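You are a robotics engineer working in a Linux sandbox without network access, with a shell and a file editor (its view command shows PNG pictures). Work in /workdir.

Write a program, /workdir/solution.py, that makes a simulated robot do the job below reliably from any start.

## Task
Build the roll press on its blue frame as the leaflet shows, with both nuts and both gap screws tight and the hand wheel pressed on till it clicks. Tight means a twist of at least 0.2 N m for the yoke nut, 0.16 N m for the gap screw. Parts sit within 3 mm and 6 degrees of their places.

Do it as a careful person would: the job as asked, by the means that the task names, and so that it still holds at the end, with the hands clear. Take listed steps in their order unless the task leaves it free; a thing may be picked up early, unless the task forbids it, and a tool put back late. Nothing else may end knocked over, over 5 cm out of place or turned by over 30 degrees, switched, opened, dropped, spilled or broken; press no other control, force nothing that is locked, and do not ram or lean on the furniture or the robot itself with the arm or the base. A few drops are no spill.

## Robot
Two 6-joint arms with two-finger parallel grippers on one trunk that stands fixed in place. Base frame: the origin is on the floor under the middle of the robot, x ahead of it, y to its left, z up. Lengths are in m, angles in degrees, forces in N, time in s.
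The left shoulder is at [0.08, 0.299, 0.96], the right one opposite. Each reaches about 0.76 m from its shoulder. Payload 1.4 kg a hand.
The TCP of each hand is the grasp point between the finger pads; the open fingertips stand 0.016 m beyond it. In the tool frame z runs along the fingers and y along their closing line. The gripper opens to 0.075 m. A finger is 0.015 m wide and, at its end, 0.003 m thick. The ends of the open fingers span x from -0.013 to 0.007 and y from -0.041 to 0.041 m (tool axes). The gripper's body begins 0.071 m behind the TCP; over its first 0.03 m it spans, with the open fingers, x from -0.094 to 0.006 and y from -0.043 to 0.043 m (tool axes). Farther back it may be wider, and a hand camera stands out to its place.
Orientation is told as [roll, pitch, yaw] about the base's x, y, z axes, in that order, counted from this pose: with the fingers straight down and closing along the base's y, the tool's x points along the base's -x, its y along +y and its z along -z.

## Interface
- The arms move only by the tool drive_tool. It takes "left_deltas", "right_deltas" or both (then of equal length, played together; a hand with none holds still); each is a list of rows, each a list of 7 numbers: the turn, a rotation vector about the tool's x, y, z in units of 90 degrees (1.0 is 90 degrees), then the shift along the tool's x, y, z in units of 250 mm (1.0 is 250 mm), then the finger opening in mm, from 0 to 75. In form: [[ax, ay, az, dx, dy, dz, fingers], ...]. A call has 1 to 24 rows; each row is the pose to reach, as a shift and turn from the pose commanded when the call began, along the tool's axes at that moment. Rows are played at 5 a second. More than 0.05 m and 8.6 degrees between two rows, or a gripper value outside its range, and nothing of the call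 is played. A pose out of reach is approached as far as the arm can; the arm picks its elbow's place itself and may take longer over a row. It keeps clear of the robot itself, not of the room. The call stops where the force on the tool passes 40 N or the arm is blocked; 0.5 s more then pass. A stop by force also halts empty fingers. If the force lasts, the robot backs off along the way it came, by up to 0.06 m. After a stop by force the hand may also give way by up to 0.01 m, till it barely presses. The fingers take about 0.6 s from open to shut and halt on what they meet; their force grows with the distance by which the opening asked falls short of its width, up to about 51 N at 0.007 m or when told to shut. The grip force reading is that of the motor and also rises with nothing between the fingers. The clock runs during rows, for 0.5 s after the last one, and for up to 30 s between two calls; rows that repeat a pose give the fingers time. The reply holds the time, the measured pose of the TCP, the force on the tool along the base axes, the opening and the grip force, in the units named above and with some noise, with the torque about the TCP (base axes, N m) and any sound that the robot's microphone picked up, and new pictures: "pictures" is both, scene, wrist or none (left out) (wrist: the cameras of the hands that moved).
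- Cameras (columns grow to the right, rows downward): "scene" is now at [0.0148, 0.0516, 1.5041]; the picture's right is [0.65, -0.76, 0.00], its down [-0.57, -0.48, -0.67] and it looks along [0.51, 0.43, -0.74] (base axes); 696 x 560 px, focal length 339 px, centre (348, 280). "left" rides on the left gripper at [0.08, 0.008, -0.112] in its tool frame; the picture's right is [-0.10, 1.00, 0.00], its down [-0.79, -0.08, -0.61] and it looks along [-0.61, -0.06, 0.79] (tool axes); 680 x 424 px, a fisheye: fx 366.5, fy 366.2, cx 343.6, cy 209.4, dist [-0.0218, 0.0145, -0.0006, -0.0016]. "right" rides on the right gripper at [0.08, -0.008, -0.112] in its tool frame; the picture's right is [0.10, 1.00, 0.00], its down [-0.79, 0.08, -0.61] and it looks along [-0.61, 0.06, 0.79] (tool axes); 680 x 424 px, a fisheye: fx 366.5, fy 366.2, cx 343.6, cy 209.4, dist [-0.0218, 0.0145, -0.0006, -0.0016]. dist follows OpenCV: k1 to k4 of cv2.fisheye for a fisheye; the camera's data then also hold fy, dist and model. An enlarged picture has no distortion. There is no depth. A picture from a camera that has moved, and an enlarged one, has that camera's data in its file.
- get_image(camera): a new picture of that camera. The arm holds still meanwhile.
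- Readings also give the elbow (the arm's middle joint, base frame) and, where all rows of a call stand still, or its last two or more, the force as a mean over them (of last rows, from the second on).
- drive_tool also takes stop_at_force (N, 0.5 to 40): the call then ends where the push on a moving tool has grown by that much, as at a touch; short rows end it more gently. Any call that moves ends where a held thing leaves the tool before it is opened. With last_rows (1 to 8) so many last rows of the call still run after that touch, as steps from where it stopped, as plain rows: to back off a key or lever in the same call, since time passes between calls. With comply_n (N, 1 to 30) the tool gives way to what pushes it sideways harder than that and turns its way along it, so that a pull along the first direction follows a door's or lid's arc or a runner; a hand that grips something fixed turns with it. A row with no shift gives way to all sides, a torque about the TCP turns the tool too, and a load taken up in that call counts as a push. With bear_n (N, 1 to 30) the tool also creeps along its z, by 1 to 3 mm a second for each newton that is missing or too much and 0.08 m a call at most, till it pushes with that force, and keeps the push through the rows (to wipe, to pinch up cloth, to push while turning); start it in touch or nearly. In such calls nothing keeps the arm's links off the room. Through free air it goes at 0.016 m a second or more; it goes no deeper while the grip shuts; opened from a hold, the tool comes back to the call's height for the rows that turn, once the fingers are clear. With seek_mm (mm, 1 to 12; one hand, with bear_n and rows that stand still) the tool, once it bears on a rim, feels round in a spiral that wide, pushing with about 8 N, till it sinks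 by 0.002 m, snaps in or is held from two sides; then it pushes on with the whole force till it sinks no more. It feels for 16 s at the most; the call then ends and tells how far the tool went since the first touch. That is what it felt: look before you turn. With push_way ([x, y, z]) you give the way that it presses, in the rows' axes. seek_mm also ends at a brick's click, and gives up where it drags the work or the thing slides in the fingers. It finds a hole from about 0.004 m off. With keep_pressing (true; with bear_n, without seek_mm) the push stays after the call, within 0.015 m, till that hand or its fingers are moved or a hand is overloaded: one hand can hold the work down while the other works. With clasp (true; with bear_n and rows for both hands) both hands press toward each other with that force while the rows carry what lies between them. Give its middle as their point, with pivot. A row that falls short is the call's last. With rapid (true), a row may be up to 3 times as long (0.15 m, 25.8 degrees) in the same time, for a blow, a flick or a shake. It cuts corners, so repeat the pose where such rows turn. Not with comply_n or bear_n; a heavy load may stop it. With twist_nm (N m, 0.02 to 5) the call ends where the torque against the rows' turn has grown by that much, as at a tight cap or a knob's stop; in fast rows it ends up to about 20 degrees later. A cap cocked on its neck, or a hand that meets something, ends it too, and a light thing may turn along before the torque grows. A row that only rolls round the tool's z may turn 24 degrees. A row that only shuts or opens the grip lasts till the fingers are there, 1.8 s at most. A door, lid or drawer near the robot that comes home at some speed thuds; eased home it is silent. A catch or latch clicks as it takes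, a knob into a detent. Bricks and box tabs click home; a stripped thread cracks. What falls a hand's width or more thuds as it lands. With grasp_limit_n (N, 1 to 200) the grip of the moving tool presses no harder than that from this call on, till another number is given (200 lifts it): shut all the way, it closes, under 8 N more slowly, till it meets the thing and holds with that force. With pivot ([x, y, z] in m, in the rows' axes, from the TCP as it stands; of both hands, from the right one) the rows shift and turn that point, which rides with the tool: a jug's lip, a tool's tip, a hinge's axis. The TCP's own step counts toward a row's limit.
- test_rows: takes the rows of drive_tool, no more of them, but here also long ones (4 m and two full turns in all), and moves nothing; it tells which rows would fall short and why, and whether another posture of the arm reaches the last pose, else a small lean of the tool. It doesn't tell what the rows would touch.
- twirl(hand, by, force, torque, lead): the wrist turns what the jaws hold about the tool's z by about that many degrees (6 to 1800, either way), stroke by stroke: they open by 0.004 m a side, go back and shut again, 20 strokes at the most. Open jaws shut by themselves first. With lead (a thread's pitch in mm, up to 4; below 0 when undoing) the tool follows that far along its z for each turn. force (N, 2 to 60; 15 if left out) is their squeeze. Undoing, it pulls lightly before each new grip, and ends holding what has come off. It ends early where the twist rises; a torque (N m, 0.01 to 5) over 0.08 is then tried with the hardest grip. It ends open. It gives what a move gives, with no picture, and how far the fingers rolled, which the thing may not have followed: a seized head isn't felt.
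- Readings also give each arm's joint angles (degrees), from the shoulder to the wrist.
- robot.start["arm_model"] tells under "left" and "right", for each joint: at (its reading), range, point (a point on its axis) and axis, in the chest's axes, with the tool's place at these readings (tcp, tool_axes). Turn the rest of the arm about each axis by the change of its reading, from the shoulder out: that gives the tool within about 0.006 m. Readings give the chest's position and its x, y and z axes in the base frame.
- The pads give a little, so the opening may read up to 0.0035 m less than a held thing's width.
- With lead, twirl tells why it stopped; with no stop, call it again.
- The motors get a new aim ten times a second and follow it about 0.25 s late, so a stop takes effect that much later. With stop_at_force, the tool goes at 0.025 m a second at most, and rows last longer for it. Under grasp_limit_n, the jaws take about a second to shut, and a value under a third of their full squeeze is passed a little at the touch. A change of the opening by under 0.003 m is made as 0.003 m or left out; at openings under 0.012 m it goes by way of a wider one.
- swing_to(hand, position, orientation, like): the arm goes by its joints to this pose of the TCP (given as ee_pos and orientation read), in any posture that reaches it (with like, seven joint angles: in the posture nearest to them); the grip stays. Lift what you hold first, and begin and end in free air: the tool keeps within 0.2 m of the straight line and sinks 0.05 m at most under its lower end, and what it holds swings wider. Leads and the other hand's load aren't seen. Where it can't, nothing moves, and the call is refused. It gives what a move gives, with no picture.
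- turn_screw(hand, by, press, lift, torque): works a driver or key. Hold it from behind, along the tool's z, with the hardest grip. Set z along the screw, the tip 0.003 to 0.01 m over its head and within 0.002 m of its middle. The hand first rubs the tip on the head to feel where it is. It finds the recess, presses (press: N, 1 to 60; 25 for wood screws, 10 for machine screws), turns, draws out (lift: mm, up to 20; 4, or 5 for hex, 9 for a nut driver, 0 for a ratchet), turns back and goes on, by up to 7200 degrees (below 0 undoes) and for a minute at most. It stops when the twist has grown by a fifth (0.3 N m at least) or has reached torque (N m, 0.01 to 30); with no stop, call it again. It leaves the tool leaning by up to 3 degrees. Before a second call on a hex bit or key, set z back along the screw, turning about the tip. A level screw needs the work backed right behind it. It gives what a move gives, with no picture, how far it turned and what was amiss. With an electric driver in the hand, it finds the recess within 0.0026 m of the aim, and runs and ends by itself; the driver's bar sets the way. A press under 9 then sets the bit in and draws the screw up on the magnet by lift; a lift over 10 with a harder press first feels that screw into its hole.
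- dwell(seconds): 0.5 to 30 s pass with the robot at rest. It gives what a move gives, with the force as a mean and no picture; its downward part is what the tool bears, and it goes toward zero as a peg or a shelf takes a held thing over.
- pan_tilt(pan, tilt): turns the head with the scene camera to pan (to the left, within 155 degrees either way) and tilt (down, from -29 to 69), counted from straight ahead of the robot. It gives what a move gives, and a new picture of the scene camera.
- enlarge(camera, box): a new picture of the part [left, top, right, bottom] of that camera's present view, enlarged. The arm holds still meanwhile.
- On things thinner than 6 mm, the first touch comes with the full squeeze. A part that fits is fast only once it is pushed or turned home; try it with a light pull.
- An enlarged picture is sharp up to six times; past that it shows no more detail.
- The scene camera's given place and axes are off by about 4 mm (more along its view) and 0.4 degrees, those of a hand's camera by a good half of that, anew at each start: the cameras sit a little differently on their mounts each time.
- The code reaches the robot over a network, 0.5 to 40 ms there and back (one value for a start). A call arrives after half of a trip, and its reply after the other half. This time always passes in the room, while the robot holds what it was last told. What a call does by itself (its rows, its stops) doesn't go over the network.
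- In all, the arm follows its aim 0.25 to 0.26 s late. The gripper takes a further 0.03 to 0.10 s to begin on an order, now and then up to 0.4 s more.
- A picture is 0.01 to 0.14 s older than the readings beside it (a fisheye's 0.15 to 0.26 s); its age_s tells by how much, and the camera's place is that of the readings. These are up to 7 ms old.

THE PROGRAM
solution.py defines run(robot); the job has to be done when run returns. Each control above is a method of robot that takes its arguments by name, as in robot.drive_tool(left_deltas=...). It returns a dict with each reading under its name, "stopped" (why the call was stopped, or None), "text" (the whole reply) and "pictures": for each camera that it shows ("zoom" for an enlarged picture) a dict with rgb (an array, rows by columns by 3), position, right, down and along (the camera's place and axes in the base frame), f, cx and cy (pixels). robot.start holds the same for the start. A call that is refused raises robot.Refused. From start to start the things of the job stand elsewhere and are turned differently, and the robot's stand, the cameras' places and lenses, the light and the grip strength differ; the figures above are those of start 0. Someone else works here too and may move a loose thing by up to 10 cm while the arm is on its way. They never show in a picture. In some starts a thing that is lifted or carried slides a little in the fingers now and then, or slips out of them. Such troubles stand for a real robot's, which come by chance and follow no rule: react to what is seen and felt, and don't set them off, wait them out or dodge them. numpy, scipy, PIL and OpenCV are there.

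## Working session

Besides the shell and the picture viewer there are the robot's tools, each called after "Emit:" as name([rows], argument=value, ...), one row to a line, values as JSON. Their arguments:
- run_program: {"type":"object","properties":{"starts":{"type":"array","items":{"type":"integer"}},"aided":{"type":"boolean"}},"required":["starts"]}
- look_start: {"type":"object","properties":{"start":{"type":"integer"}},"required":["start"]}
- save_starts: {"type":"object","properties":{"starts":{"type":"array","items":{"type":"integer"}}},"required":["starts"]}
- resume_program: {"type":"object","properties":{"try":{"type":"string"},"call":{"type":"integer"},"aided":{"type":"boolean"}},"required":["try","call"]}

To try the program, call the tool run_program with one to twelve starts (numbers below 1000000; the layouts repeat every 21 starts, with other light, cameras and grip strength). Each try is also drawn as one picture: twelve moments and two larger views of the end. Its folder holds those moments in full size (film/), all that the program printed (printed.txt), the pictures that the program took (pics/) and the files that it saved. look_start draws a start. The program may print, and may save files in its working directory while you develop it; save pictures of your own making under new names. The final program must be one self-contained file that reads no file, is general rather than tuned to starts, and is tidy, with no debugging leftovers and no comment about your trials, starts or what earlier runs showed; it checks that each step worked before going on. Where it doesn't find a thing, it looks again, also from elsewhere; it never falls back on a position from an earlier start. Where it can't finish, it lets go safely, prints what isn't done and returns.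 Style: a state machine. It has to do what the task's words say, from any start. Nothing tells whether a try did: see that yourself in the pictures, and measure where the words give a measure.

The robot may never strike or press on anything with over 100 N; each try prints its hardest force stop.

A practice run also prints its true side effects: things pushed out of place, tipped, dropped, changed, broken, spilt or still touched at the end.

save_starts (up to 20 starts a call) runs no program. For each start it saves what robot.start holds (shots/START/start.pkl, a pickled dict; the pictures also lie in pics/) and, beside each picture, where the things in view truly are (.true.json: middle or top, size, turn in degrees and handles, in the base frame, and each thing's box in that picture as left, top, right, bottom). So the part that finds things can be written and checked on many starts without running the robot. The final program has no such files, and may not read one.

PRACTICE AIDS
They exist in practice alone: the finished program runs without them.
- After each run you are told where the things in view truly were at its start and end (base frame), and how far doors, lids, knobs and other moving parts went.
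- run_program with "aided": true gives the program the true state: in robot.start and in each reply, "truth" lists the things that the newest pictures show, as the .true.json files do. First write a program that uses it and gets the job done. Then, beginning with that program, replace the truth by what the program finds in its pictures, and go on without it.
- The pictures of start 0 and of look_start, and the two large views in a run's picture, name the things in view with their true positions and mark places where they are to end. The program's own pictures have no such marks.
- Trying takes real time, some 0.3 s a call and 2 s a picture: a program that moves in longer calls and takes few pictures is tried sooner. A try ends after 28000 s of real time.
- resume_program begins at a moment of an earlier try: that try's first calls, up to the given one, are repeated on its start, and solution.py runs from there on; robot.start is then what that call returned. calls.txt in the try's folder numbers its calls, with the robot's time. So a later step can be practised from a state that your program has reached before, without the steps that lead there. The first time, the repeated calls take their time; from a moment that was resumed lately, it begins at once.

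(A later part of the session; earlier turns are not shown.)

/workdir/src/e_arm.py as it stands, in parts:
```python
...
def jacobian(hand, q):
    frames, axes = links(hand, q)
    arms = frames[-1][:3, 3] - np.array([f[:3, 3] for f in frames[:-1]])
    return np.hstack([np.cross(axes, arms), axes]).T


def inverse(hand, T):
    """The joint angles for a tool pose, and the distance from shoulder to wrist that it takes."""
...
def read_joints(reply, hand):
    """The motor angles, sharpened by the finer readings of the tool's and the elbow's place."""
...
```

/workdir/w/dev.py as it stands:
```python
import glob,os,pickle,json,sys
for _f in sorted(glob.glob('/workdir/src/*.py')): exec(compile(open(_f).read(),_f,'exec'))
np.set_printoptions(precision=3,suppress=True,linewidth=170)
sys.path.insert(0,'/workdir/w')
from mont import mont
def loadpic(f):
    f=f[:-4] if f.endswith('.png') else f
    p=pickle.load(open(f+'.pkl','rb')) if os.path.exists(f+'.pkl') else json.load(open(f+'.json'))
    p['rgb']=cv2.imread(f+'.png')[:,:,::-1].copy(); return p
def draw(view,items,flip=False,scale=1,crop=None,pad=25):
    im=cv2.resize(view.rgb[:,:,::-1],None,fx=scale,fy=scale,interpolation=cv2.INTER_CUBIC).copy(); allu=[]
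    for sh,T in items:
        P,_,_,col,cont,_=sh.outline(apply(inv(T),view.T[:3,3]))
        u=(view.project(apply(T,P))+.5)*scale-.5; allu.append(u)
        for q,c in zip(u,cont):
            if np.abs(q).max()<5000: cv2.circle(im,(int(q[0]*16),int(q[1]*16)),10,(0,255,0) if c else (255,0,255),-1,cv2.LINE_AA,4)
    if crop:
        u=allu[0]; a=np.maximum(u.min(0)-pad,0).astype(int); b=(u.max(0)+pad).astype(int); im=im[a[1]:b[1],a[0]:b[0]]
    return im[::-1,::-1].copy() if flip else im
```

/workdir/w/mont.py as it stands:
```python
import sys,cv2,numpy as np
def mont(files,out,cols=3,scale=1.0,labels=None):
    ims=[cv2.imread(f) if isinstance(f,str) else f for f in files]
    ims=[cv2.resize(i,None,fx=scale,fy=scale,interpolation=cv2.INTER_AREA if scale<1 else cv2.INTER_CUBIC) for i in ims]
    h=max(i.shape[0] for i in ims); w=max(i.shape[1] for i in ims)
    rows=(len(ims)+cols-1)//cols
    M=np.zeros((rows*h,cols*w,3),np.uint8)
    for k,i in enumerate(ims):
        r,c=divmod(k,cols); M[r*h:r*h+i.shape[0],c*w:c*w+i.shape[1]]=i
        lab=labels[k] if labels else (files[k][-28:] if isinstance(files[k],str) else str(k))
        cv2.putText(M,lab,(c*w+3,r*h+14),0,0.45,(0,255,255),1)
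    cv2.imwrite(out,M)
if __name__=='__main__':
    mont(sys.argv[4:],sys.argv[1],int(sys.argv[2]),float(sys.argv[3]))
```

Emit:
run_program(starts=[21,8,1,2,25,47,70,9,32,55], aided=true)

```text
start 21: the program ran to its end; ended at 17 s after 24 calls; force stops 0; side effects: none; picture: runs/013_start21/film.png
truly, at the start (base frame, m): lower roll middle [0.137, 0.494, 0.771], turned 55.0 degrees; long-ended upper roll middle [0.187, 0.547, 0.771], turned 55.0 degrees; press yoke middle [0.266, 0.694, 0.746], turned -42.0 degrees; half bearing middle [0.208, 0.377, 0.749], turned -49.0 degrees; double bearing middle [0.351, 0.301, 0.757], turned -22.0 degrees; half bearing middle [0.447, 0.133, 0.749], turned -56.0 degrees; feed table middle [0.583, 0.36, 0.758], turned -46.0 degrees; half bearing middle [0.3, 0.329, 0.749], turned -24.0 degrees; double bearing middle [0.402, 0.234, 0.757], turned -37.0 degrees; half bearing middle [0.542, 0.102, 0.749], turned -40.0 degrees; feed table middle [0.695, 0.322, 0.758], turned -21.0 degrees; yoke nut middle [0.647, 0.243, 0.749], turned -61.0 degrees; gap screw middle [0.667, 0.175, 0.77], turned -52.0 degrees; yoke nut middle [0.518, 0.046, 0.749], turned -41.0 degrees; gap screw middle [0.704, 0.128, 0.77], turned -52.0 degrees; hand wheel middle [0.522, 0.236, 0.776], turned 79.0 degrees
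truly, at the end (base frame, m): lower roll middle [0.137, 0.494, 0.771], turned 55.0 degrees; long-ended upper roll middle [0.187, 0.547, 0.771], turned 55.0 degrees; press yoke middle [0.266, 0.694, 0.746], turned -42.0 degrees; half bearing middle [0.208, 0.377, 0.749], turned -49.0 degrees; double bearing middle [0.351, 0.301, 0.757], turned -22.0 degrees; half bearing middle [0.447, 0.133, 0.749], turned -56.0 degrees; feed table middle [0.583, 0.36, 0.758], turned -46.0 degrees; half bearing middle [0.3, 0.329, 0.749], turned -24.0 degrees; double bearing middle [0.402, 0.234, 0.757], turned -37.0 degrees; half bearing middle [0.542, 0.102, 0.749], turned -40.0 degrees; feed table middle [0.695, 0.322, 0.758], turned -21.0 degrees; yoke nut middle [0.647, 0.243, 0.749], turned -61.0 degrees; gap screw middle [0.667, 0.175, 0.77], turned -52.0 degrees; yoke nut middle [0.518, 0.046, 0.749], turned -41.0 degrees; gap screw middle [0.704, 0.128, 0.77], turned -52.0 degrees; hand wheel middle [0.522, 0.236, 0.776], turned 79.0 degrees

start 8: the program ran to its end; ended at 17 s after 24 calls; force stops 0; side effects: none; picture: runs/013_start8/film.png
truly, at the start (base frame, m): lower roll middle [0.073, 0.504, 0.771], turned 45.0 degrees; long-ended upper roll middle [0.131, 0.548, 0.771], turned 45.0 degrees; press yoke middle [0.353, 0.639, 0.746], turned -70.0 degrees; half bearing middle [0.244, 0.532, 0.749], turned -52.0 degrees; double bearing middle [0.331, 0.299, 0.757], turned -65.0 degrees; half bearing middle [0.453, 0.282, 0.749], turned -69.0 degrees; feed table middle [0.678, 0.323, 0.758], turned -15.0 degrees; half bearing middle [0.244, 0.423, 0.749], turned -81.0 degrees; double bearing middle [0.374, 0.206, 0.757], turned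 -21.0 degrees; half bearing middle [0.487, 0.072, 0.749], turned -75.0 degrees; feed table middle [0.703, 0.226, 0.758], turned -21.0 degrees; yoke nut middle [0.542, 0.22, 0.749], turned -49.0 degrees; gap screw middle [0.65, 0.151, 0.77], turned -29.0 degrees; yoke nut middle [0.606, 0.228, 0.749], turned -21.0 degrees; gap screw middle [0.702, 0.122, 0.77], turned -29.0 degrees; hand wheel middle [0.553, 0.357, 0.776], turned 58.0 degrees
truly, at the end (base frame, m): lower roll middle [0.073, 0.504, 0.771], turned 45.0 degrees; long-ended upper roll middle [0.131, 0.548, 0.771], turned 45.0 degrees; press yoke middle [0.353, 0.639, 0.746], turned -70.0 degrees; half bearing middle [0.244, 0.532, 0.749], turned -52.0 degrees; double bearing middle [0.331, 0.299, 0.757], turned -65.0 degrees; half bearing middle [0.453, 0.282, 0.749], turned -69.0 degrees; feed table middle [0.678, 0.323, 0.758], turned -15.0 degrees; half bearing middle [0.244, 0.423, 0.749], turned -81.0 degrees; double bearing middle [0.374, 0.206, 0.757], turned -21.0 degrees; half bearing middle [0.487, 0.072, 0.749], turned -75.0 degrees; feed table middle [0.703, 0.226, 0.758], turned -21.0 degrees; yoke nut middle [0.542, 0.22, 0.749], turned -49.0 degrees; gap screw middle [0.65, 0.151, 0.77], turned -29.0 degrees; yoke nut middle [0.606, 0.228, 0.749], turned -21.0 degrees; gap screw middle [0.702, 0.122, 0.77], turned -29.0 degrees; hand wheel middle [0.553, 0.357, 0.776], turned 58.0 degrees

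start 1: the program ran to its end; ended at 93 s after 93 calls; force stops 1, the hardest at 47 N; side effects: none; picture: runs/013_start1/film.png
truly, at the start (base frame, m): lower roll middle [0.434, 0.224, 0.771], turned 15.0 degrees; long-ended upper roll middle [0.506, 0.233, 0.771], turned 15.0 degrees; press yoke middle [0.638, 0.264, 0.746], turned -101.0 degrees; half bearing middle [0.472, 0.091, 0.749], turned -104.0 degrees; double bearing middle [0.465, -0.071, 0.757], turned -78.0 degrees; half bearing middle [0.394, -0.081, 0.749], turned -93.0 degrees; feed table middle [0.732, -0.252, 0.758], turned -81.0 degrees; half bearing middle [0.475, 0.01, 0.749], turned -109.0 degrees; double bearing middle [0.397, -0.028, 0.757], turned -98.0 degrees; half bearing middle [0.456, -0.202, 0.749], turned -96.0 degrees; feed table middle [0.663, -0.248, 0.758], turned -111.0 degrees; yoke nut middle [0.391, -0.188, 0.749], turned -104.0 degrees; gap screw middle [0.565, -0.272, 0.77], turned -87.0 degrees; yoke nut middle [0.427, -0.329, 0.749], turned -60.0 degrees; gap screw middle [0.568, -0.332, 0.77], turned -87.0 degrees; hand wheel middle [0.54, -0.173, 0.776], turned -1.0 degrees
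truly, at the end (base frame, m): lower roll middle [0.434, 0.224, 0.771], turned 15.0 degrees; long-ended upper roll middle [0.506, 0.233, 0.771], turned 15.0 degrees; press yoke middle [0.638, 0.264, 0.746], turned -101.0 degrees; half bearing middle [0.472, 0.091, 0.749], turned -104.0 degrees; double bearing middle [0.465, -0.071, 0.757], turned -78.0 degrees; half bearing middle [0.394, -0.081, 0.749], turned -93.0 degrees; feed table middle [0.732, -0.252, 0.758], turned -81.0 degrees; half bearing middle [0.475, 0.01, 0.749], turned -109.0 degrees; double bearing middle [0.397, -0.028, 0.757], turned -98.0 degrees; half bearing middle [0.456, -0.202, 0.749], turned -96.0 degrees; feed table middle [0.663, -0.248, 0.758], turned -111.0 degrees; yoke nut middle [0.391, -0.188, 0.749], turned -104.0 degrees; gap screw middle [0.565, -0.272, 0.77], turned -87.0 degrees; yoke nut middle [0.427, -0.329, 0.749], turned -60.0 degrees; gap screw middle [0.568, -0.332, 0.77], turned -87.0 degrees; hand wheel middle [0.54, -0.173, 0.776], turned -1.0 degrees

start 2: the program ran to its end; ended at 92 s after 93 calls; force stops 1, the hardest at 42 N; side effects: none; picture: runs/013_start2/film.png
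truly, at the start (base frame, m): lower roll middle [0.416, 0.215, 0.771], turned 2.0 degrees; long-ended upper roll middle [0.488, 0.207, 0.771], turned 2.0 degrees; press yoke middle [0.597, 0.312, 0.746], turned -104.0 degrees; half bearing middle [0.447, 0.066, 0.749], turned -87.0 degrees; double bearing middle [0.404, -0.062, 0.757], turned -100.0 degrees; half bearing middle [0.412, -0.224, 0.749], turned -107.0 degrees; feed table middle [0.669, -0.172, 0.758], turned -92.0 degrees; half bearing middle [0.417, 0.0, 0.749], turned -82.0 degrees; double bearing middle [0.404, -0.149, 0.757], turned -76.0 degrees; half bearing middle [0.461, -0.328, 0.749], turned -84.0 degrees; feed table middle [0.684, -0.325, 0.758], turned -118.0 degrees; yoke nut middle [0.605, -0.152, 0.749], turned -124.0 degrees; gap screw middle [0.569, -0.326, 0.77], turned -93.0 degrees; yoke nut middle [0.395, -0.34, 0.749], turned -102.0 degrees; gap screw middle [0.567, -0.386, 0.77], turned -93.0 degrees; hand wheel middle [0.521, -0.205, 0.776], turned 25.0 degrees
truly, at the end (base frame, m): lower roll middle [0.416, 0.215, 0.771], turned 2.0 degrees; long-ended upper roll middle [0.488, 0.207, 0.771], turned 2.0 degrees; press yoke middle [0.597, 0.312, 0.746], turned -104.0 degrees; half bearing middle [0.447, 0.066, 0.749], turned -87.0 degrees; double bearing middle [0.404, -0.062, 0.757], turned -100.0 degrees; half bearing middle [0.412, -0.224, 0.749], turned -107.0 degrees; feed table middle [0.669, -0.172, 0.758], turned -92.0 degrees; half bearing middle [0.417, 0.0, 0.749], turned -82.0 degrees; double bearing middle [0.404, -0.149, 0.757], turned -76.0 degrees; half bearing middle [0.461, -0.328, 0.749], turned -84.0 degrees; feed table middle [0.684, -0.325, 0.758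], turned -118.0 degrees; yoke nut middle [0.605, -0.152, 0.749], turned -124.0 degrees; gap screw middle [0.569, -0.326, 0.77], turned -93.0 degrees; yoke nut middle [0.395, -0.34, 0.749], turned -102.0 degrees; gap screw middle [0.567, -0.386, 0.77], turned -93.0 degrees; hand wheel middle [0.521, -0.205, 0.776], turned 25.0 degrees

start 25: the program ran to its end; ended at 91 s after 93 calls; force stops 1, the hardest at 47 N; side effects: none; picture: runs/013_start25/film.png
truly, at the start (base frame, m): lower roll middle [0.442, 0.271, 0.771], turned 8.0 degrees; long-ended upper roll middle [0.515, 0.271, 0.771], turned 9.0 degrees; press yoke middle [0.71, 0.173, 0.746], turned -81.0 degrees; half bearing middle [0.438, 0.14, 0.749], turned -71.0 degrees; double bearing middle [0.407, -0.031, 0.757], turned -72.0 degrees; half bearing middle [0.427, -0.216, 0.749], turned -125.0 degrees; feed table middle [0.712, -0.184, 0.758], turned -86.0 degrees; half bearing middle [0.481, 0.049, 0.749], turned -88.0 degrees; double bearing middle [0.423, -0.1, 0.757], turned -113.0 degrees; half bearing middle [0.431, -0.331, 0.749], turned -73.0 degrees; feed table middle [0.587, -0.198, 0.758], turned -81.0 degrees; yoke nut middle [0.446, -0.281, 0.749], turned -96.0 degrees; gap screw middle [0.586, -0.354, 0.77], turned -88.0 degrees; yoke nut middle [0.552, -0.272, 0.749], turned -112.0 degrees; gap screw middle [0.588, -0.414, 0.77], turned -88.0 degrees; hand wheel middle [0.5, -0.145, 0.776], turned 11.0 degrees
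truly, at the end (base frame, m): lower roll middle [0.442, 0.271, 0.771], turned 8.0 degrees; long-ended upper roll middle [0.515, 0.271, 0.771], turned 9.0 degrees; press yoke middle [0.71, 0.173, 0.746], turned -81.0 degrees; half bearing middle [0.438, 0.14, 0.749], turned -71.0 degrees; double bearing middle [0.407, -0.031, 0.757], turned -72.0 degrees; half bearing middle [0.427, -0.216, 0.749], turned -125.0 degrees; feed table middle [0.712, -0.184, 0.758], turned -86.0 degrees; half bearing middle [0.481, 0.049, 0.749], turned -88.0 degrees; double bearing middle [0.423, -0.1, 0.757], turned -113.0 degrees; half bearing middle [0.431, -0.331, 0.749], turned -73.0 degrees; feed table middle [0.587, -0.198, 0.758], turned -81.0 degrees; yoke nut middle [0.446, -0.281, 0.749], turned -96.0 degrees; gap screw middle [0.586, -0.354, 0.77], turned -88.0 degrees; yoke nut middle [0.552, -0.272, 0.749], turned -112.0 degrees; gap screw middle [0.588, -0.414, 0.77], turned -88.0 degrees; hand wheel middle [0.5, -0.145, 0.776], turned 11.0 degrees

start 47: the program ran to its end; ended at 93 s after 93 calls; force stops 1, the hardest at 45 N; side effects: none; picture: runs/013_start47/film.png
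truly, at the start (base frame, m): lower roll middle [0.444, 0.35, 0.771], turned -2.0 degrees; long-ended upper roll middle [0.515, 0.337, 0.771], turned -2.0 degrees; press yoke middle [0.725, 0.171, 0.746], turned -96.0 degrees; half bearing middle [0.485, 0.173, 0.749], turned -51.0 degrees; double bearing middle [0.447, -0.078, 0.757], turned -98.0 degrees; half bearing middle [0.404, -0.224, 0.749], turned -103.0 degrees; feed table middle [0.734, -0.188, 0.758], turned -70.0 degrees; half bearing middle [0.45, 0.005, 0.749], turned -91.0 degrees; double bearing middle [0.432, -0.156, 0.757], turned -101.0 degrees; half bearing middle [0.433, -0.313, 0.749], turned -84.0 degrees; feed table middle [0.793, -0.285, 0.758], turned -83.0 degrees; yoke nut middle [0.472, -0.263, 0.749], turned -54.0 degrees; gap screw middle [0.593, -0.331, 0.77], turned -116.0 degrees; yoke nut middle [0.508, -0.309, 0.749], turned -100.0 degrees; gap screw middle [0.567, -0.385, 0.77], turned -116.0 degrees; hand wheel middle [0.533, -0.143, 0.776], turned -32.0 degrees
truly, at the end (base frame, m): lower roll middle [0.444, 0.35, 0.771], turned -2.0 degrees; long-ended upper roll middle [0.515, 0.337, 0.771], turned -2.0 degrees; press yoke middle [0.725, 0.171, 0.746], turned -96.0 degrees; half bearing middle [0.485, 0.173, 0.749], turned -51.0 degrees; double bearing middle [0.447, -0.078, 0.757], turned -98.0 degrees; half bearing middle [0.404, -0.224, 0.749], turned -103.0 degrees; feed table middle [0.734, -0.188, 0.758], turned -70.0 degrees; half bearing middle [0.45, 0.005, 0.749], turned -91.0 degrees; double bearing middle [0.432, -0.156, 0.757], turned -101.0 degrees; half bearing middle [0.433, -0.313, 0.749], turned -84.0 degrees; feed table middle [0.793, -0.285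, 0.758], turned -83.0 degrees; yoke nut middle [0.472, -0.263, 0.749], turned -54.0 degrees; gap screw middle [0.593, -0.331, 0.77], turned -116.0 degrees; yoke nut middle [0.508, -0.309, 0.749], turned -100.0 degrees; gap screw middle [0.567, -0.385, 0.77], turned -116.0 degrees; hand wheel middle [0.533, -0.143, 0.776], turned -32.0 degrees

start 70: the program ran to its end; ended at 91 s after 93 calls; force stops 1, the hardest at 44 N; side effects: none; picture: runs/013_start70/film.png
truly, at the start (base frame, m): lower roll middle [0.422, 0.292, 0.771], turned -8.0 degrees; long-ended upper roll middle [0.492, 0.272, 0.771], turned -8.0 degrees; press yoke middle [0.722, 0.279, 0.746], turned -92.0 degrees; half bearing middle [0.408, 0.083, 0.749], turned -96.0 degrees; double bearing middle [0.518, -0.133, 0.757], turned -103.0 degrees; half bearing middle [0.395, -0.198, 0.749], turned -93.0 degrees; feed table middle [0.682, -0.242, 0.758], turned -75.0 degrees; half bearing middle [0.433, 0.03, 0.749], turned -126.0 degrees; double bearing middle [0.428, -0.033, 0.757], turned -101.0 degrees; half bearing middle [0.449, -0.308, 0.749], turned -59.0 degrees; feed table middle [0.725, -0.357, 0.758], turned -117.0 degrees; yoke nut middle [0.47, -0.208, 0.749], turned -100.0 degrees; gap screw middle [0.582, -0.296, 0.77], turned -106.0 degrees; yoke nut middle [0.45, -0.367, 0.749], turned -94.0 degrees; gap screw middle [0.566, -0.354, 0.77], turned -106.0 degrees; hand wheel middle [0.559, -0.205, 0.776], turned 5.0 degrees
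truly, at the end (base frame, m): lower roll middle [0.422, 0.292, 0.771], turned -8.0 degrees; long-ended upper roll middle [0.492, 0.272, 0.771], turned -8.0 degrees; press yoke middle [0.722, 0.279, 0.746], turned -92.0 degrees; half bearing middle [0.408, 0.083, 0.749], turned -96.0 degrees; double bearing middle [0.518, -0.133, 0.757], turned -103.0 degrees; half bearing middle [0.395, -0.198, 0.749], turned -93.0 degrees; feed table middle [0.682, -0.242, 0.758], turned -75.0 degrees; half bearing middle [0.433, 0.03, 0.749], turned -126.0 degrees; double bearing middle [0.428, -0.033, 0.757], turned -101.0 degrees; half bearing middle [0.449, -0.308, 0.749], turned -59.0 degrees; feed table middle [0.725, -0.357, 0.758], turned -117.0 degrees; yoke nut middle [0.47, -0.208, 0.749], turned -100.0 degrees; gap screw middle [0.582, -0.296, 0.77], turned -106.0 degrees; yoke nut middle [0.45, -0.367, 0.749], turned -94.0 degrees; gap screw middle [0.566, -0.354, 0.77], turned -106.0 degrees; hand wheel middle [0.559, -0.205, 0.776], turned 5.0 degrees

start 9: the program ran to its end; ended at 94 s after 93 calls; force stops 1, the hardest at 42 N; side effects: none; picture: runs/013_start9/film.png
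truly, at the start (base frame, m): 
truly, at the end (base frame, m):

start 32: the program ran to its end; ended at 93 s after 93 calls; force stops 1, the hardest at 45 N; side effects: none; picture: runs/013_start32/film.png
truly, at the start (base frame, m): 
truly, at the end (base frame, m):

start 55: the program ran to its end; ended at 92 s after 93 calls; force stops 1, the hardest at 45 N; side effects: none; picture: runs/013_start55/film.png
truly, at the start (base frame, m): lower roll middle [0.458, 0.263, 0.771], turned 3.0 degrees; long-ended upper roll middle [0.53, 0.256, 0.771], turned 3.0 degrees; press yoke middle [0.646, 0.283, 0.746], turned -96.0 degrees; half bearing middle [0.4, 0.126, 0.749], turned -77.0 degrees; double bearing middle [0.475, -0.041, 0.757], turned -52.0 degrees; half bearing middle [0.414, -0.157, 0.749], turned -120.0 degrees; feed table middle [0.735, -0.222, 0.758], turned -108.0 degrees; half bearing middle [0.39, 0.033, 0.749], turned -92.0 degrees; double bearing middle [0.414, -0.06, 0.757], turned -99.0 degrees; half bearing middle [0.449, -0.245, 0.749], turned -87.0 degrees; feed table middle [0.63, -0.258, 0.758], turned -99.0 degrees; yoke nut middle [0.518, -0.14, 0.749], turned -87.0 degrees; gap screw middle [0.59, -0.349, 0.77], turned -109.0 degrees; yoke nut middle [0.442, -0.355, 0.749], turned -78.0 degrees; gap screw middle [0.57, -0.406, 0.77], turned -109.0 degrees; hand wheel middle [0.53, -0.208, 0.776], turned 14.0 degrees
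truly, at the end (base frame, m): lower roll middle [0.458, 0.263, 0.771], turned 3.0 degrees; long-ended upper roll middle [0.53, 0.256, 0.771], turned 3.0 degrees; press yoke middle [0.646, 0.283, 0.746], turned -96.0 degrees; half bearing middle [0.4, 0.126, 0.749], turned -77.0 degrees; double bearing middle [0.475, -0.041, 0.757], turned -52.0 degrees; half bearing middle [0.414, -0.157, 0.749], turned -120.0 degrees; feed table middle [0.735, -0.222, 0.758], turned -108.0 degrees; half bearing middle [0.39, 0.033, 0.749], turned -92.0 degrees; double bearing middle [0.414, -0.06, 0.757], turned -99.0 degrees; half bearing middle [0.449, -0.245, 0.749], turned -87.0 degrees; feed table middle [0.63, -0.258, 0.758], turned -99.0 degrees; yoke nut middle [0.518, -0.14, 0.749], turned -87.0 degrees; gap screw middle [0.59, -0.349, 0.77], turned -109.0 degrees; yoke nut middle [0.442, -0.355, 0.749], turned -78.0 degrees; gap screw middle [0.57, -0.406, 0.77], turned -109.0 degrees; hand wheel middle [0.53, -0.208, 0.776], turned 14.0 degrees
```

```bash
cd /workdir && python3 - <<'E'
exec(open('w/dev.py').read())
np.set_printoptions(precision=2,suppress=True,linewidth=190,formatter={'float':'{:5.2f}'.format})
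L=pickle.load(open('runs/013_start1/log.pkl','rb'))
for e in L:
    if e['tag'][:4] in('pres','side','unpr'):
        r=e['r']; q=read_joints(r,'left'); qc=inverse('left',e['cmd'])[0]; J=jacobian('left',q)
        W=np.r_[r.get('left_mean force',r['left_ft_force']),r['left_ft_torque']]
        print(e['tag'][:5],np.round(e['T'][:3,3]*1000,1),np.degrees(q-qc),W[:3],J.T@W,r['stopped'] and r['stopped'][:20])
E
```

```text
press [430.00 517.70 800.00] [ 0.17 -1.44  0.18  1.01 -0.15  0.38] [-1.13 -0.79  0.58] [ 0.02  0.03  0.39  0.40 -0.04  0.04] None
press [431.80 518.30 792.00] [ 0.22 -1.17 -0.32  1.12 -0.16  0.36] [-0.92 -0.09  0.24] [-0.19  0.08  0.27  0.24  0.03  0.01] None
press [434.40 520.40 787.10] [ 0.14 -1.37 -0.78  1.18 -0.16  0.42] [-0.10 -0.24  1.14] [ 0.06 -0.39 -0.13  0.12 -0.02  0.02] None
press [435.10 520.90 779.10] [ 0.13 -1.37 -0.78  1.05 -0.17  0.42] [ 0.00 -0.21  0.75] [ 0.05 -0.24 -0.07  0.09 -0.02  0.04] None
press [435.90 521.80 771.50] [ 0.10 -1.26 -1.11  1.22 -0.16  0.35] [ 0.07  0.22  0.98] [-0.05 -0.41 -0.24  0.01  0.03 -0.03] None
press [435.70 521.50 761.50] [ 0.11 -1.05 -1.01  1.06 -0.17  0.36] [ 0.29 -0.26  0.63] [ 0.18 -0.25 -0.14  0.02 -0.07 -0.00] None
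press [435.40 521.40 755.90] [ 0.10 -1.45 -0.84  1.27 -0.17  0.35] [ 0.07  0.17  2.18] [-0.02 -0.87 -0.43  0.08  0.03 -0.04] None
press [435.20 521.70 755.60] [ 0.05 -2.41 -0.97  2.34 -0.17  0.38] [ 0.43 -0.14  6.46] [ 0.17 -2.69 -1.37  0.11 -0.08 -0.00] None
press [435.10 521.60 754.90] [ 0.07 -3.33 -1.07  3.40 -0.16  0.33] [-0.91 -0.80  9.44] [ 0.11 -3.59 -1.40  0.56 -0.03  0.00] None
press [435.00 521.70 754.60] [ 0.04 -4.32 -1.11  4.46 -0.17  0.37] [-1.44 -1.30 12.88] [ 0.15 -4.90 -1.87  0.77 -0.05  0.04] None
press [435.20 521.50 754.50] [ 0.08 -5.36 -1.12  5.51 -0.16  0.34] [-3.57 -1.95 17.04] [-0.06 -6.17 -1.92  1.39  0.05 -0.00] None
press [435.30 521.50 754.10] [ 0.09 -6.32 -1.21  6.63 -0.16  0.34] [-5.12 -2.72 21.15] [-0.09 -7.53 -2.13  1.88  0.06 -0.02] None
side5 [435.00 522.30 754.00] [ 0.46 -6.26 -1.29  6.71 -0.16  0.83] [-4.98 -3.41 20.90] [ 0.17 -7.36 -1.97  1.96 -0.08  0.03] None
side5 [434.80 522.70 754.00] [ 0.79 -6.20 -1.39  6.83 -0.43  1.24] [-4.56 -4.02 21.24] [ 0.47 -7.51 -2.06  1.97 -0.18  0.08] None
side5 [434.20 523.40 754.00] [ 0.89 -6.06 -1.63  7.17 -1.20  1.43] [-4.40 -4.47 21.30] [ 0.65 -7.52 -2.03  2.00 -0.30  0.14] None
side5 [434.00 523.80 753.90] [ 1.08 -6.07 -1.57  7.13 -1.86  1.73] [-4.05 -4.76 21.03] [ 0.86 -7.44 -2.02  1.97 -0.44  0.14] None
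side5 [433.90 524.20 754.20] [ 1.24 -5.93 -1.85  7.49 -2.61  2.00] [-3.83 -5.87 21.43] [ 1.28 -7.49 -1.92  2.12 -0.67  0.26] None
side5 [433.60 524.50 754.20] [ 1.37 -5.99 -1.71  7.43 -3.44  2.31] [-2.86 -5.76 21.18] [ 1.47 -7.58 -2.20  1.89 -0.77  0.27] None
unpre [435.90 521.10 754.60] [-0.38 -3.57 -2.52  5.80 -1.72 -0.04] [-2.11 -0.99 18.35] [-0.06 -7.10 -2.82  1.02 -0.05 -0.01] None
unpre [435.90 521.00 755.10] [-0.33 -2.12 -2.38  4.19 -1.61  0.03] [ 0.01  0.06 13.39] [-0.02 -5.50 -2.64  0.36 -0.06  0.02] None
unpre [436.10 520.80 755.70] [-0.26 -0.72 -2.15  2.53 -1.52  0.02] [ 1.53  0.58  8.96] [ 0.11 -3.99 -2.32 -0.13 -0.08  0.03] None
unpre [436.10 520.70 756.20] [-0.23  0.60 -1.76  0.80 -1.46  0.03] [ 2.49  0.95  3.99] [ 0.14 -2.15 -1.71 -0.51 -0.12  0.07] None
unpre [436.00 520.50 756.70] [-0.20  1.87 -1.27 -0.93 -1.42  0.05] [ 2.85  1.03  0.64] [ 0.22 -0.90 -1.23 -0.74 -0.04  0.04] None
unpre [429.60 518.90 763.10] [-0.19  2.35 -0.63 -0.70 -0.74  0.05] [ 1.24  1.31 -0.90] [-0.15  0.01 -0.45 -0.46  0.06 -0.08] None
press [430.40 521.00 792.50] [ 0.25 -0.28 -0.50  0.95  0.84 -0.16] [ 0.92  0.36  0.07] [ 0.07 -0.11 -0.33 -0.13 -0.02 -0.00] None
press [432.80 522.80 789.70] [ 0.21 -0.93 -0.57  0.83  0.83 -0.17] [ 0.19 -0.11  1.34] [ 0.07 -0.57 -0.43 -0.19  0.00 -0.01] None
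press [432.70 522.60 781.90] [ 0.23 -1.02 -0.50  0.86  0.83 -0.16] [ 0.26  0.28  0.93] [-0.07 -0.41 -0.37 -0.15  0.07 -0.02] None
press [432.20 522.40 774.10] [ 0.22 -1.16 -0.33  0.84  0.83 -0.17] [ 0.33  0.00  0.93] [ 0.05 -0.35 -0.29 -0.09 -0.00  0.01] None
press [432.00 522.60 765.10] [ 0.17 -1.02 -0.26  0.65  0.81 -0.18] [ 0.35  0.23  0.83] [ 0.00 -0.38 -0.35 -0.15 -0.00 -0.01] None
press [431.40 522.00 755.10] [ 0.20 -0.75 -0.35  0.84  0.81 -0.18] [-0.12 -0.20  1.25] [ 0.04 -0.41 -0.18 -0.05  0.01 -0.01] None
press [431.10 522.00 749.40] [ 0.18 -1.25 -0.34  1.42  0.82 -0.19] [-1.01 -0.85  2.38] [ 0.08 -0.66 -0.01  0.04 -0.02  0.01] None
press [431.30 521.80 748.90] [ 0.21 -2.76 -0.26  2.83  0.82 -0.17] [-5.22 -2.95  9.73] [-0.06 -2.67  0.12  0.17  0.05 -0.03] None
press [431.70 521.40 748.60] [ 0.29 -4.30 -0.12  4.17  0.82 -0.18] [-11.58 -6.64 20.07] [-0.08 -5.32  0.65  0.53  0.02 -0.02] None
press [431.40 521.70 747.70] [ 0.23 -5.80  0.20  5.26  0.81 -0.16] [-17.03 -9.71 28.59] [-0.15 -7.49  1.15  0.81  0.05 -0.04] None
press [434.90 524.80 748.40] [ 0.08 -7.08  0.63  4.65  0.71 -0.20] [-19.09 -11.57 33.65] [ 0.08 -9.26  0.77  0.43 -0.04 -0.03] stopped in row 3 (le
press [435.20 524.30 748.90] [ 0.20 -8.87  0.93  6.17  0.81 -0.19] [-2.66 -1.62  4.17] [ 0.02 -1.09  0.23  0.11 -0.02 -0.00] None
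side4 [434.70 525.10 748.90] [ 0.68 -8.90  0.99  6.12  1.11  0.23] [-2.92 -2.64  4.35] [ 0.33 -1.01  0.49  0.24 -0.13  0.03] None
side4 [434.00 525.60 748.90] [ 0.85 -8.95  1.10  6.07  0.54  0.69] [-2.10 -2.76  3.05] [ 0.51 -0.61  0.55  0.26 -0.18  0.09] None
side4 [433.40 526.70 748.90] [ 1.02 -8.95  1.17  5.96  0.09  0.89] [-1.04 -2.53  2.40] [ 0.74 -0.54  0.31  0.15 -0.31  0.06] None
side4 [432.50 528.60 748.80] [ 1.14 -8.93  1.22  5.87 -0.24  0.99] [-0.84 -3.17  2.55] [ 0.98 -0.57  0.34  0.16 -0.44  0.16] None
side4 [429.40 533.40 749.00] [ 0.91 -8.99  1.36  5.76 -0.33  0.73] [-0.75 -2.31  1.79] [ 0.68 -0.37  0.31  0.14 -0.27  0.07] None
side4 [426.70 538.00 748.80] [ 0.79 -8.97  1.41  5.66 -0.24  0.68] [-1.43 -1.99  1.82] [ 0.40 -0.31  0.46  0.21 -0.17  0.03] None
unpre [428.30 526.40 750.20] [-0.17 -6.31  0.22  5.78  1.53 -0.77] [ 0.36  0.45 -0.80] [-0.09  0.15 -0.09 -0.09  0.02  0.01] None
unpre [425.60 524.10 760.10] [-0.11 -6.14 -0.02  6.67  1.54 -0.67] [ 0.00  0.30 -1.62] [-0.13  0.56  0.29  0.09  0.06  0.00] None
unpre [424.90 523.50 770.20] [-0.08 -5.73 -0.19  6.54  1.56 -0.67] [ 0.26  0.54 -1.11] [-0.15  0.35  0.09  0.02  0.09 -0.03] None
unpre [423.40 522.20 780.10] [-0.03 -5.43 -0.22  6.55  1.58 -0.65] [-0.43  0.03 -1.44] [-0.11  0.61  0.51  0.21  0.09 -0.05] None
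unpre [424.00 522.30 792.20] [-0.00 -5.17 -0.72  6.83  1.59 -0.59] [-0.72 -0.14 -1.15] [-0.07  0.55  0.57  0.25  0.05 -0.06] None
unpre [423.50 521.80 803.40] [ 0.02 -4.94 -0.88  6.83  1.59 -0.58] [-0.24 -0.05 -1.40] [-0.07  0.58  0.47  0.18  0.05  0.00] None
```

```bash
cd /workdir && python3 - <<'E'
exec(open('w/dev.py').read())
np.set_printoptions(precision=2,suppress=True,linewidth=190,formatter={'float':'{:5.2f}'.format})
for s in (1,2,25,47,70,9,32,55):
  L=pickle.load(open(f'runs/013_start{s}/log.pkl','rb')); D={}
  for e in L:
    if e['tag'][:4] in('pres','side','unpr'):
        r=e['r']; q=read_joints(r,'left'); qc=inverse('left',e['cmd'])[0]; J=jacobian('left',q)
        W=np.r_[r.get('left_mean force',r['left_ft_force']),r['left_ft_torque']]
        if r['stopped']: break
        if W[2]>3: D.setdefault(e['tag'],[]).append(np.r_[q-qc,J.T@W,W[2],e['T'][2,3]])
  def sl(t,j): d=np.array(D[t]); return -np.polyfit(d[:,j],d[:,6+j],1)[0]*-1 if len(d)>1 else np.nan
  d=np.array(D['press5'])
  print(s,'K2',np.array([sl('press5',1),sl('press40',1)]),'K5',np.array([sl('press5',3),sl('press40',3)]),'K1,6,7',np.array([sl('side5',0),sl('side5',4),sl('side5',5)]),'J4',np.array([sl('press5',2),sl('unpress5',2)]),'mm/N',round(np.polyfit(d[:,12],d[:,13],1)[0]*1000,3))
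E
python3 w/mont.py w/m1.png 4 0.62 runs/013_start8/tile{4,5,6,7,0,1,2,3}.png runs/013_start47/tile{4,5,6,7,0,1,2,3}.png
```

```text
1 K2 [71.39 90.89] K5 [23.52 15.02] K1,6,7 [83.89 12.20  9.64] J4 [199.28 84.41] mm/N -0.09
2 K2 [72.50 86.78] K5 [18.25  7.95] K1,6,7 [49.51 10.88  9.14] J4 [95.47 53.11] mm/N -0.196
25 K2 [74.78 84.61] K5 [21.15 14.54] K1,6,7 [78.45 12.06  7.20] J4 [137.09 82.18] mm/N -0.067
47 K2 [69.07 82.00] K5 [20.20 11.61] K1,6,7 [64.36 12.53  8.06] J4 [100.13 64.26] mm/N -0.12
70 K2 [79.84 92.22] K5 [16.05  6.90] K1,6,7 [82.89 11.88  9.84] J4 [82.77 57.18] mm/N -0.163
9 K2 [75.04 87.91] K5 [17.77  8.08] K1,6,7 [66.85 10.52  7.13] J4 [151.44 85.26] mm/N -0.16
32 K2 [70.50 83.97] K5 [22.36 11.72] K1,6,7 [84.04 11.93  9.89] J4 [129.34 104.01] mm/N -0.148
55 K2 [77.94 88.62] K5 [21.41 10.14] K1,6,7 [52.37 10.57  8.45] J4 [102.82 44.99] mm/N -0.117
```

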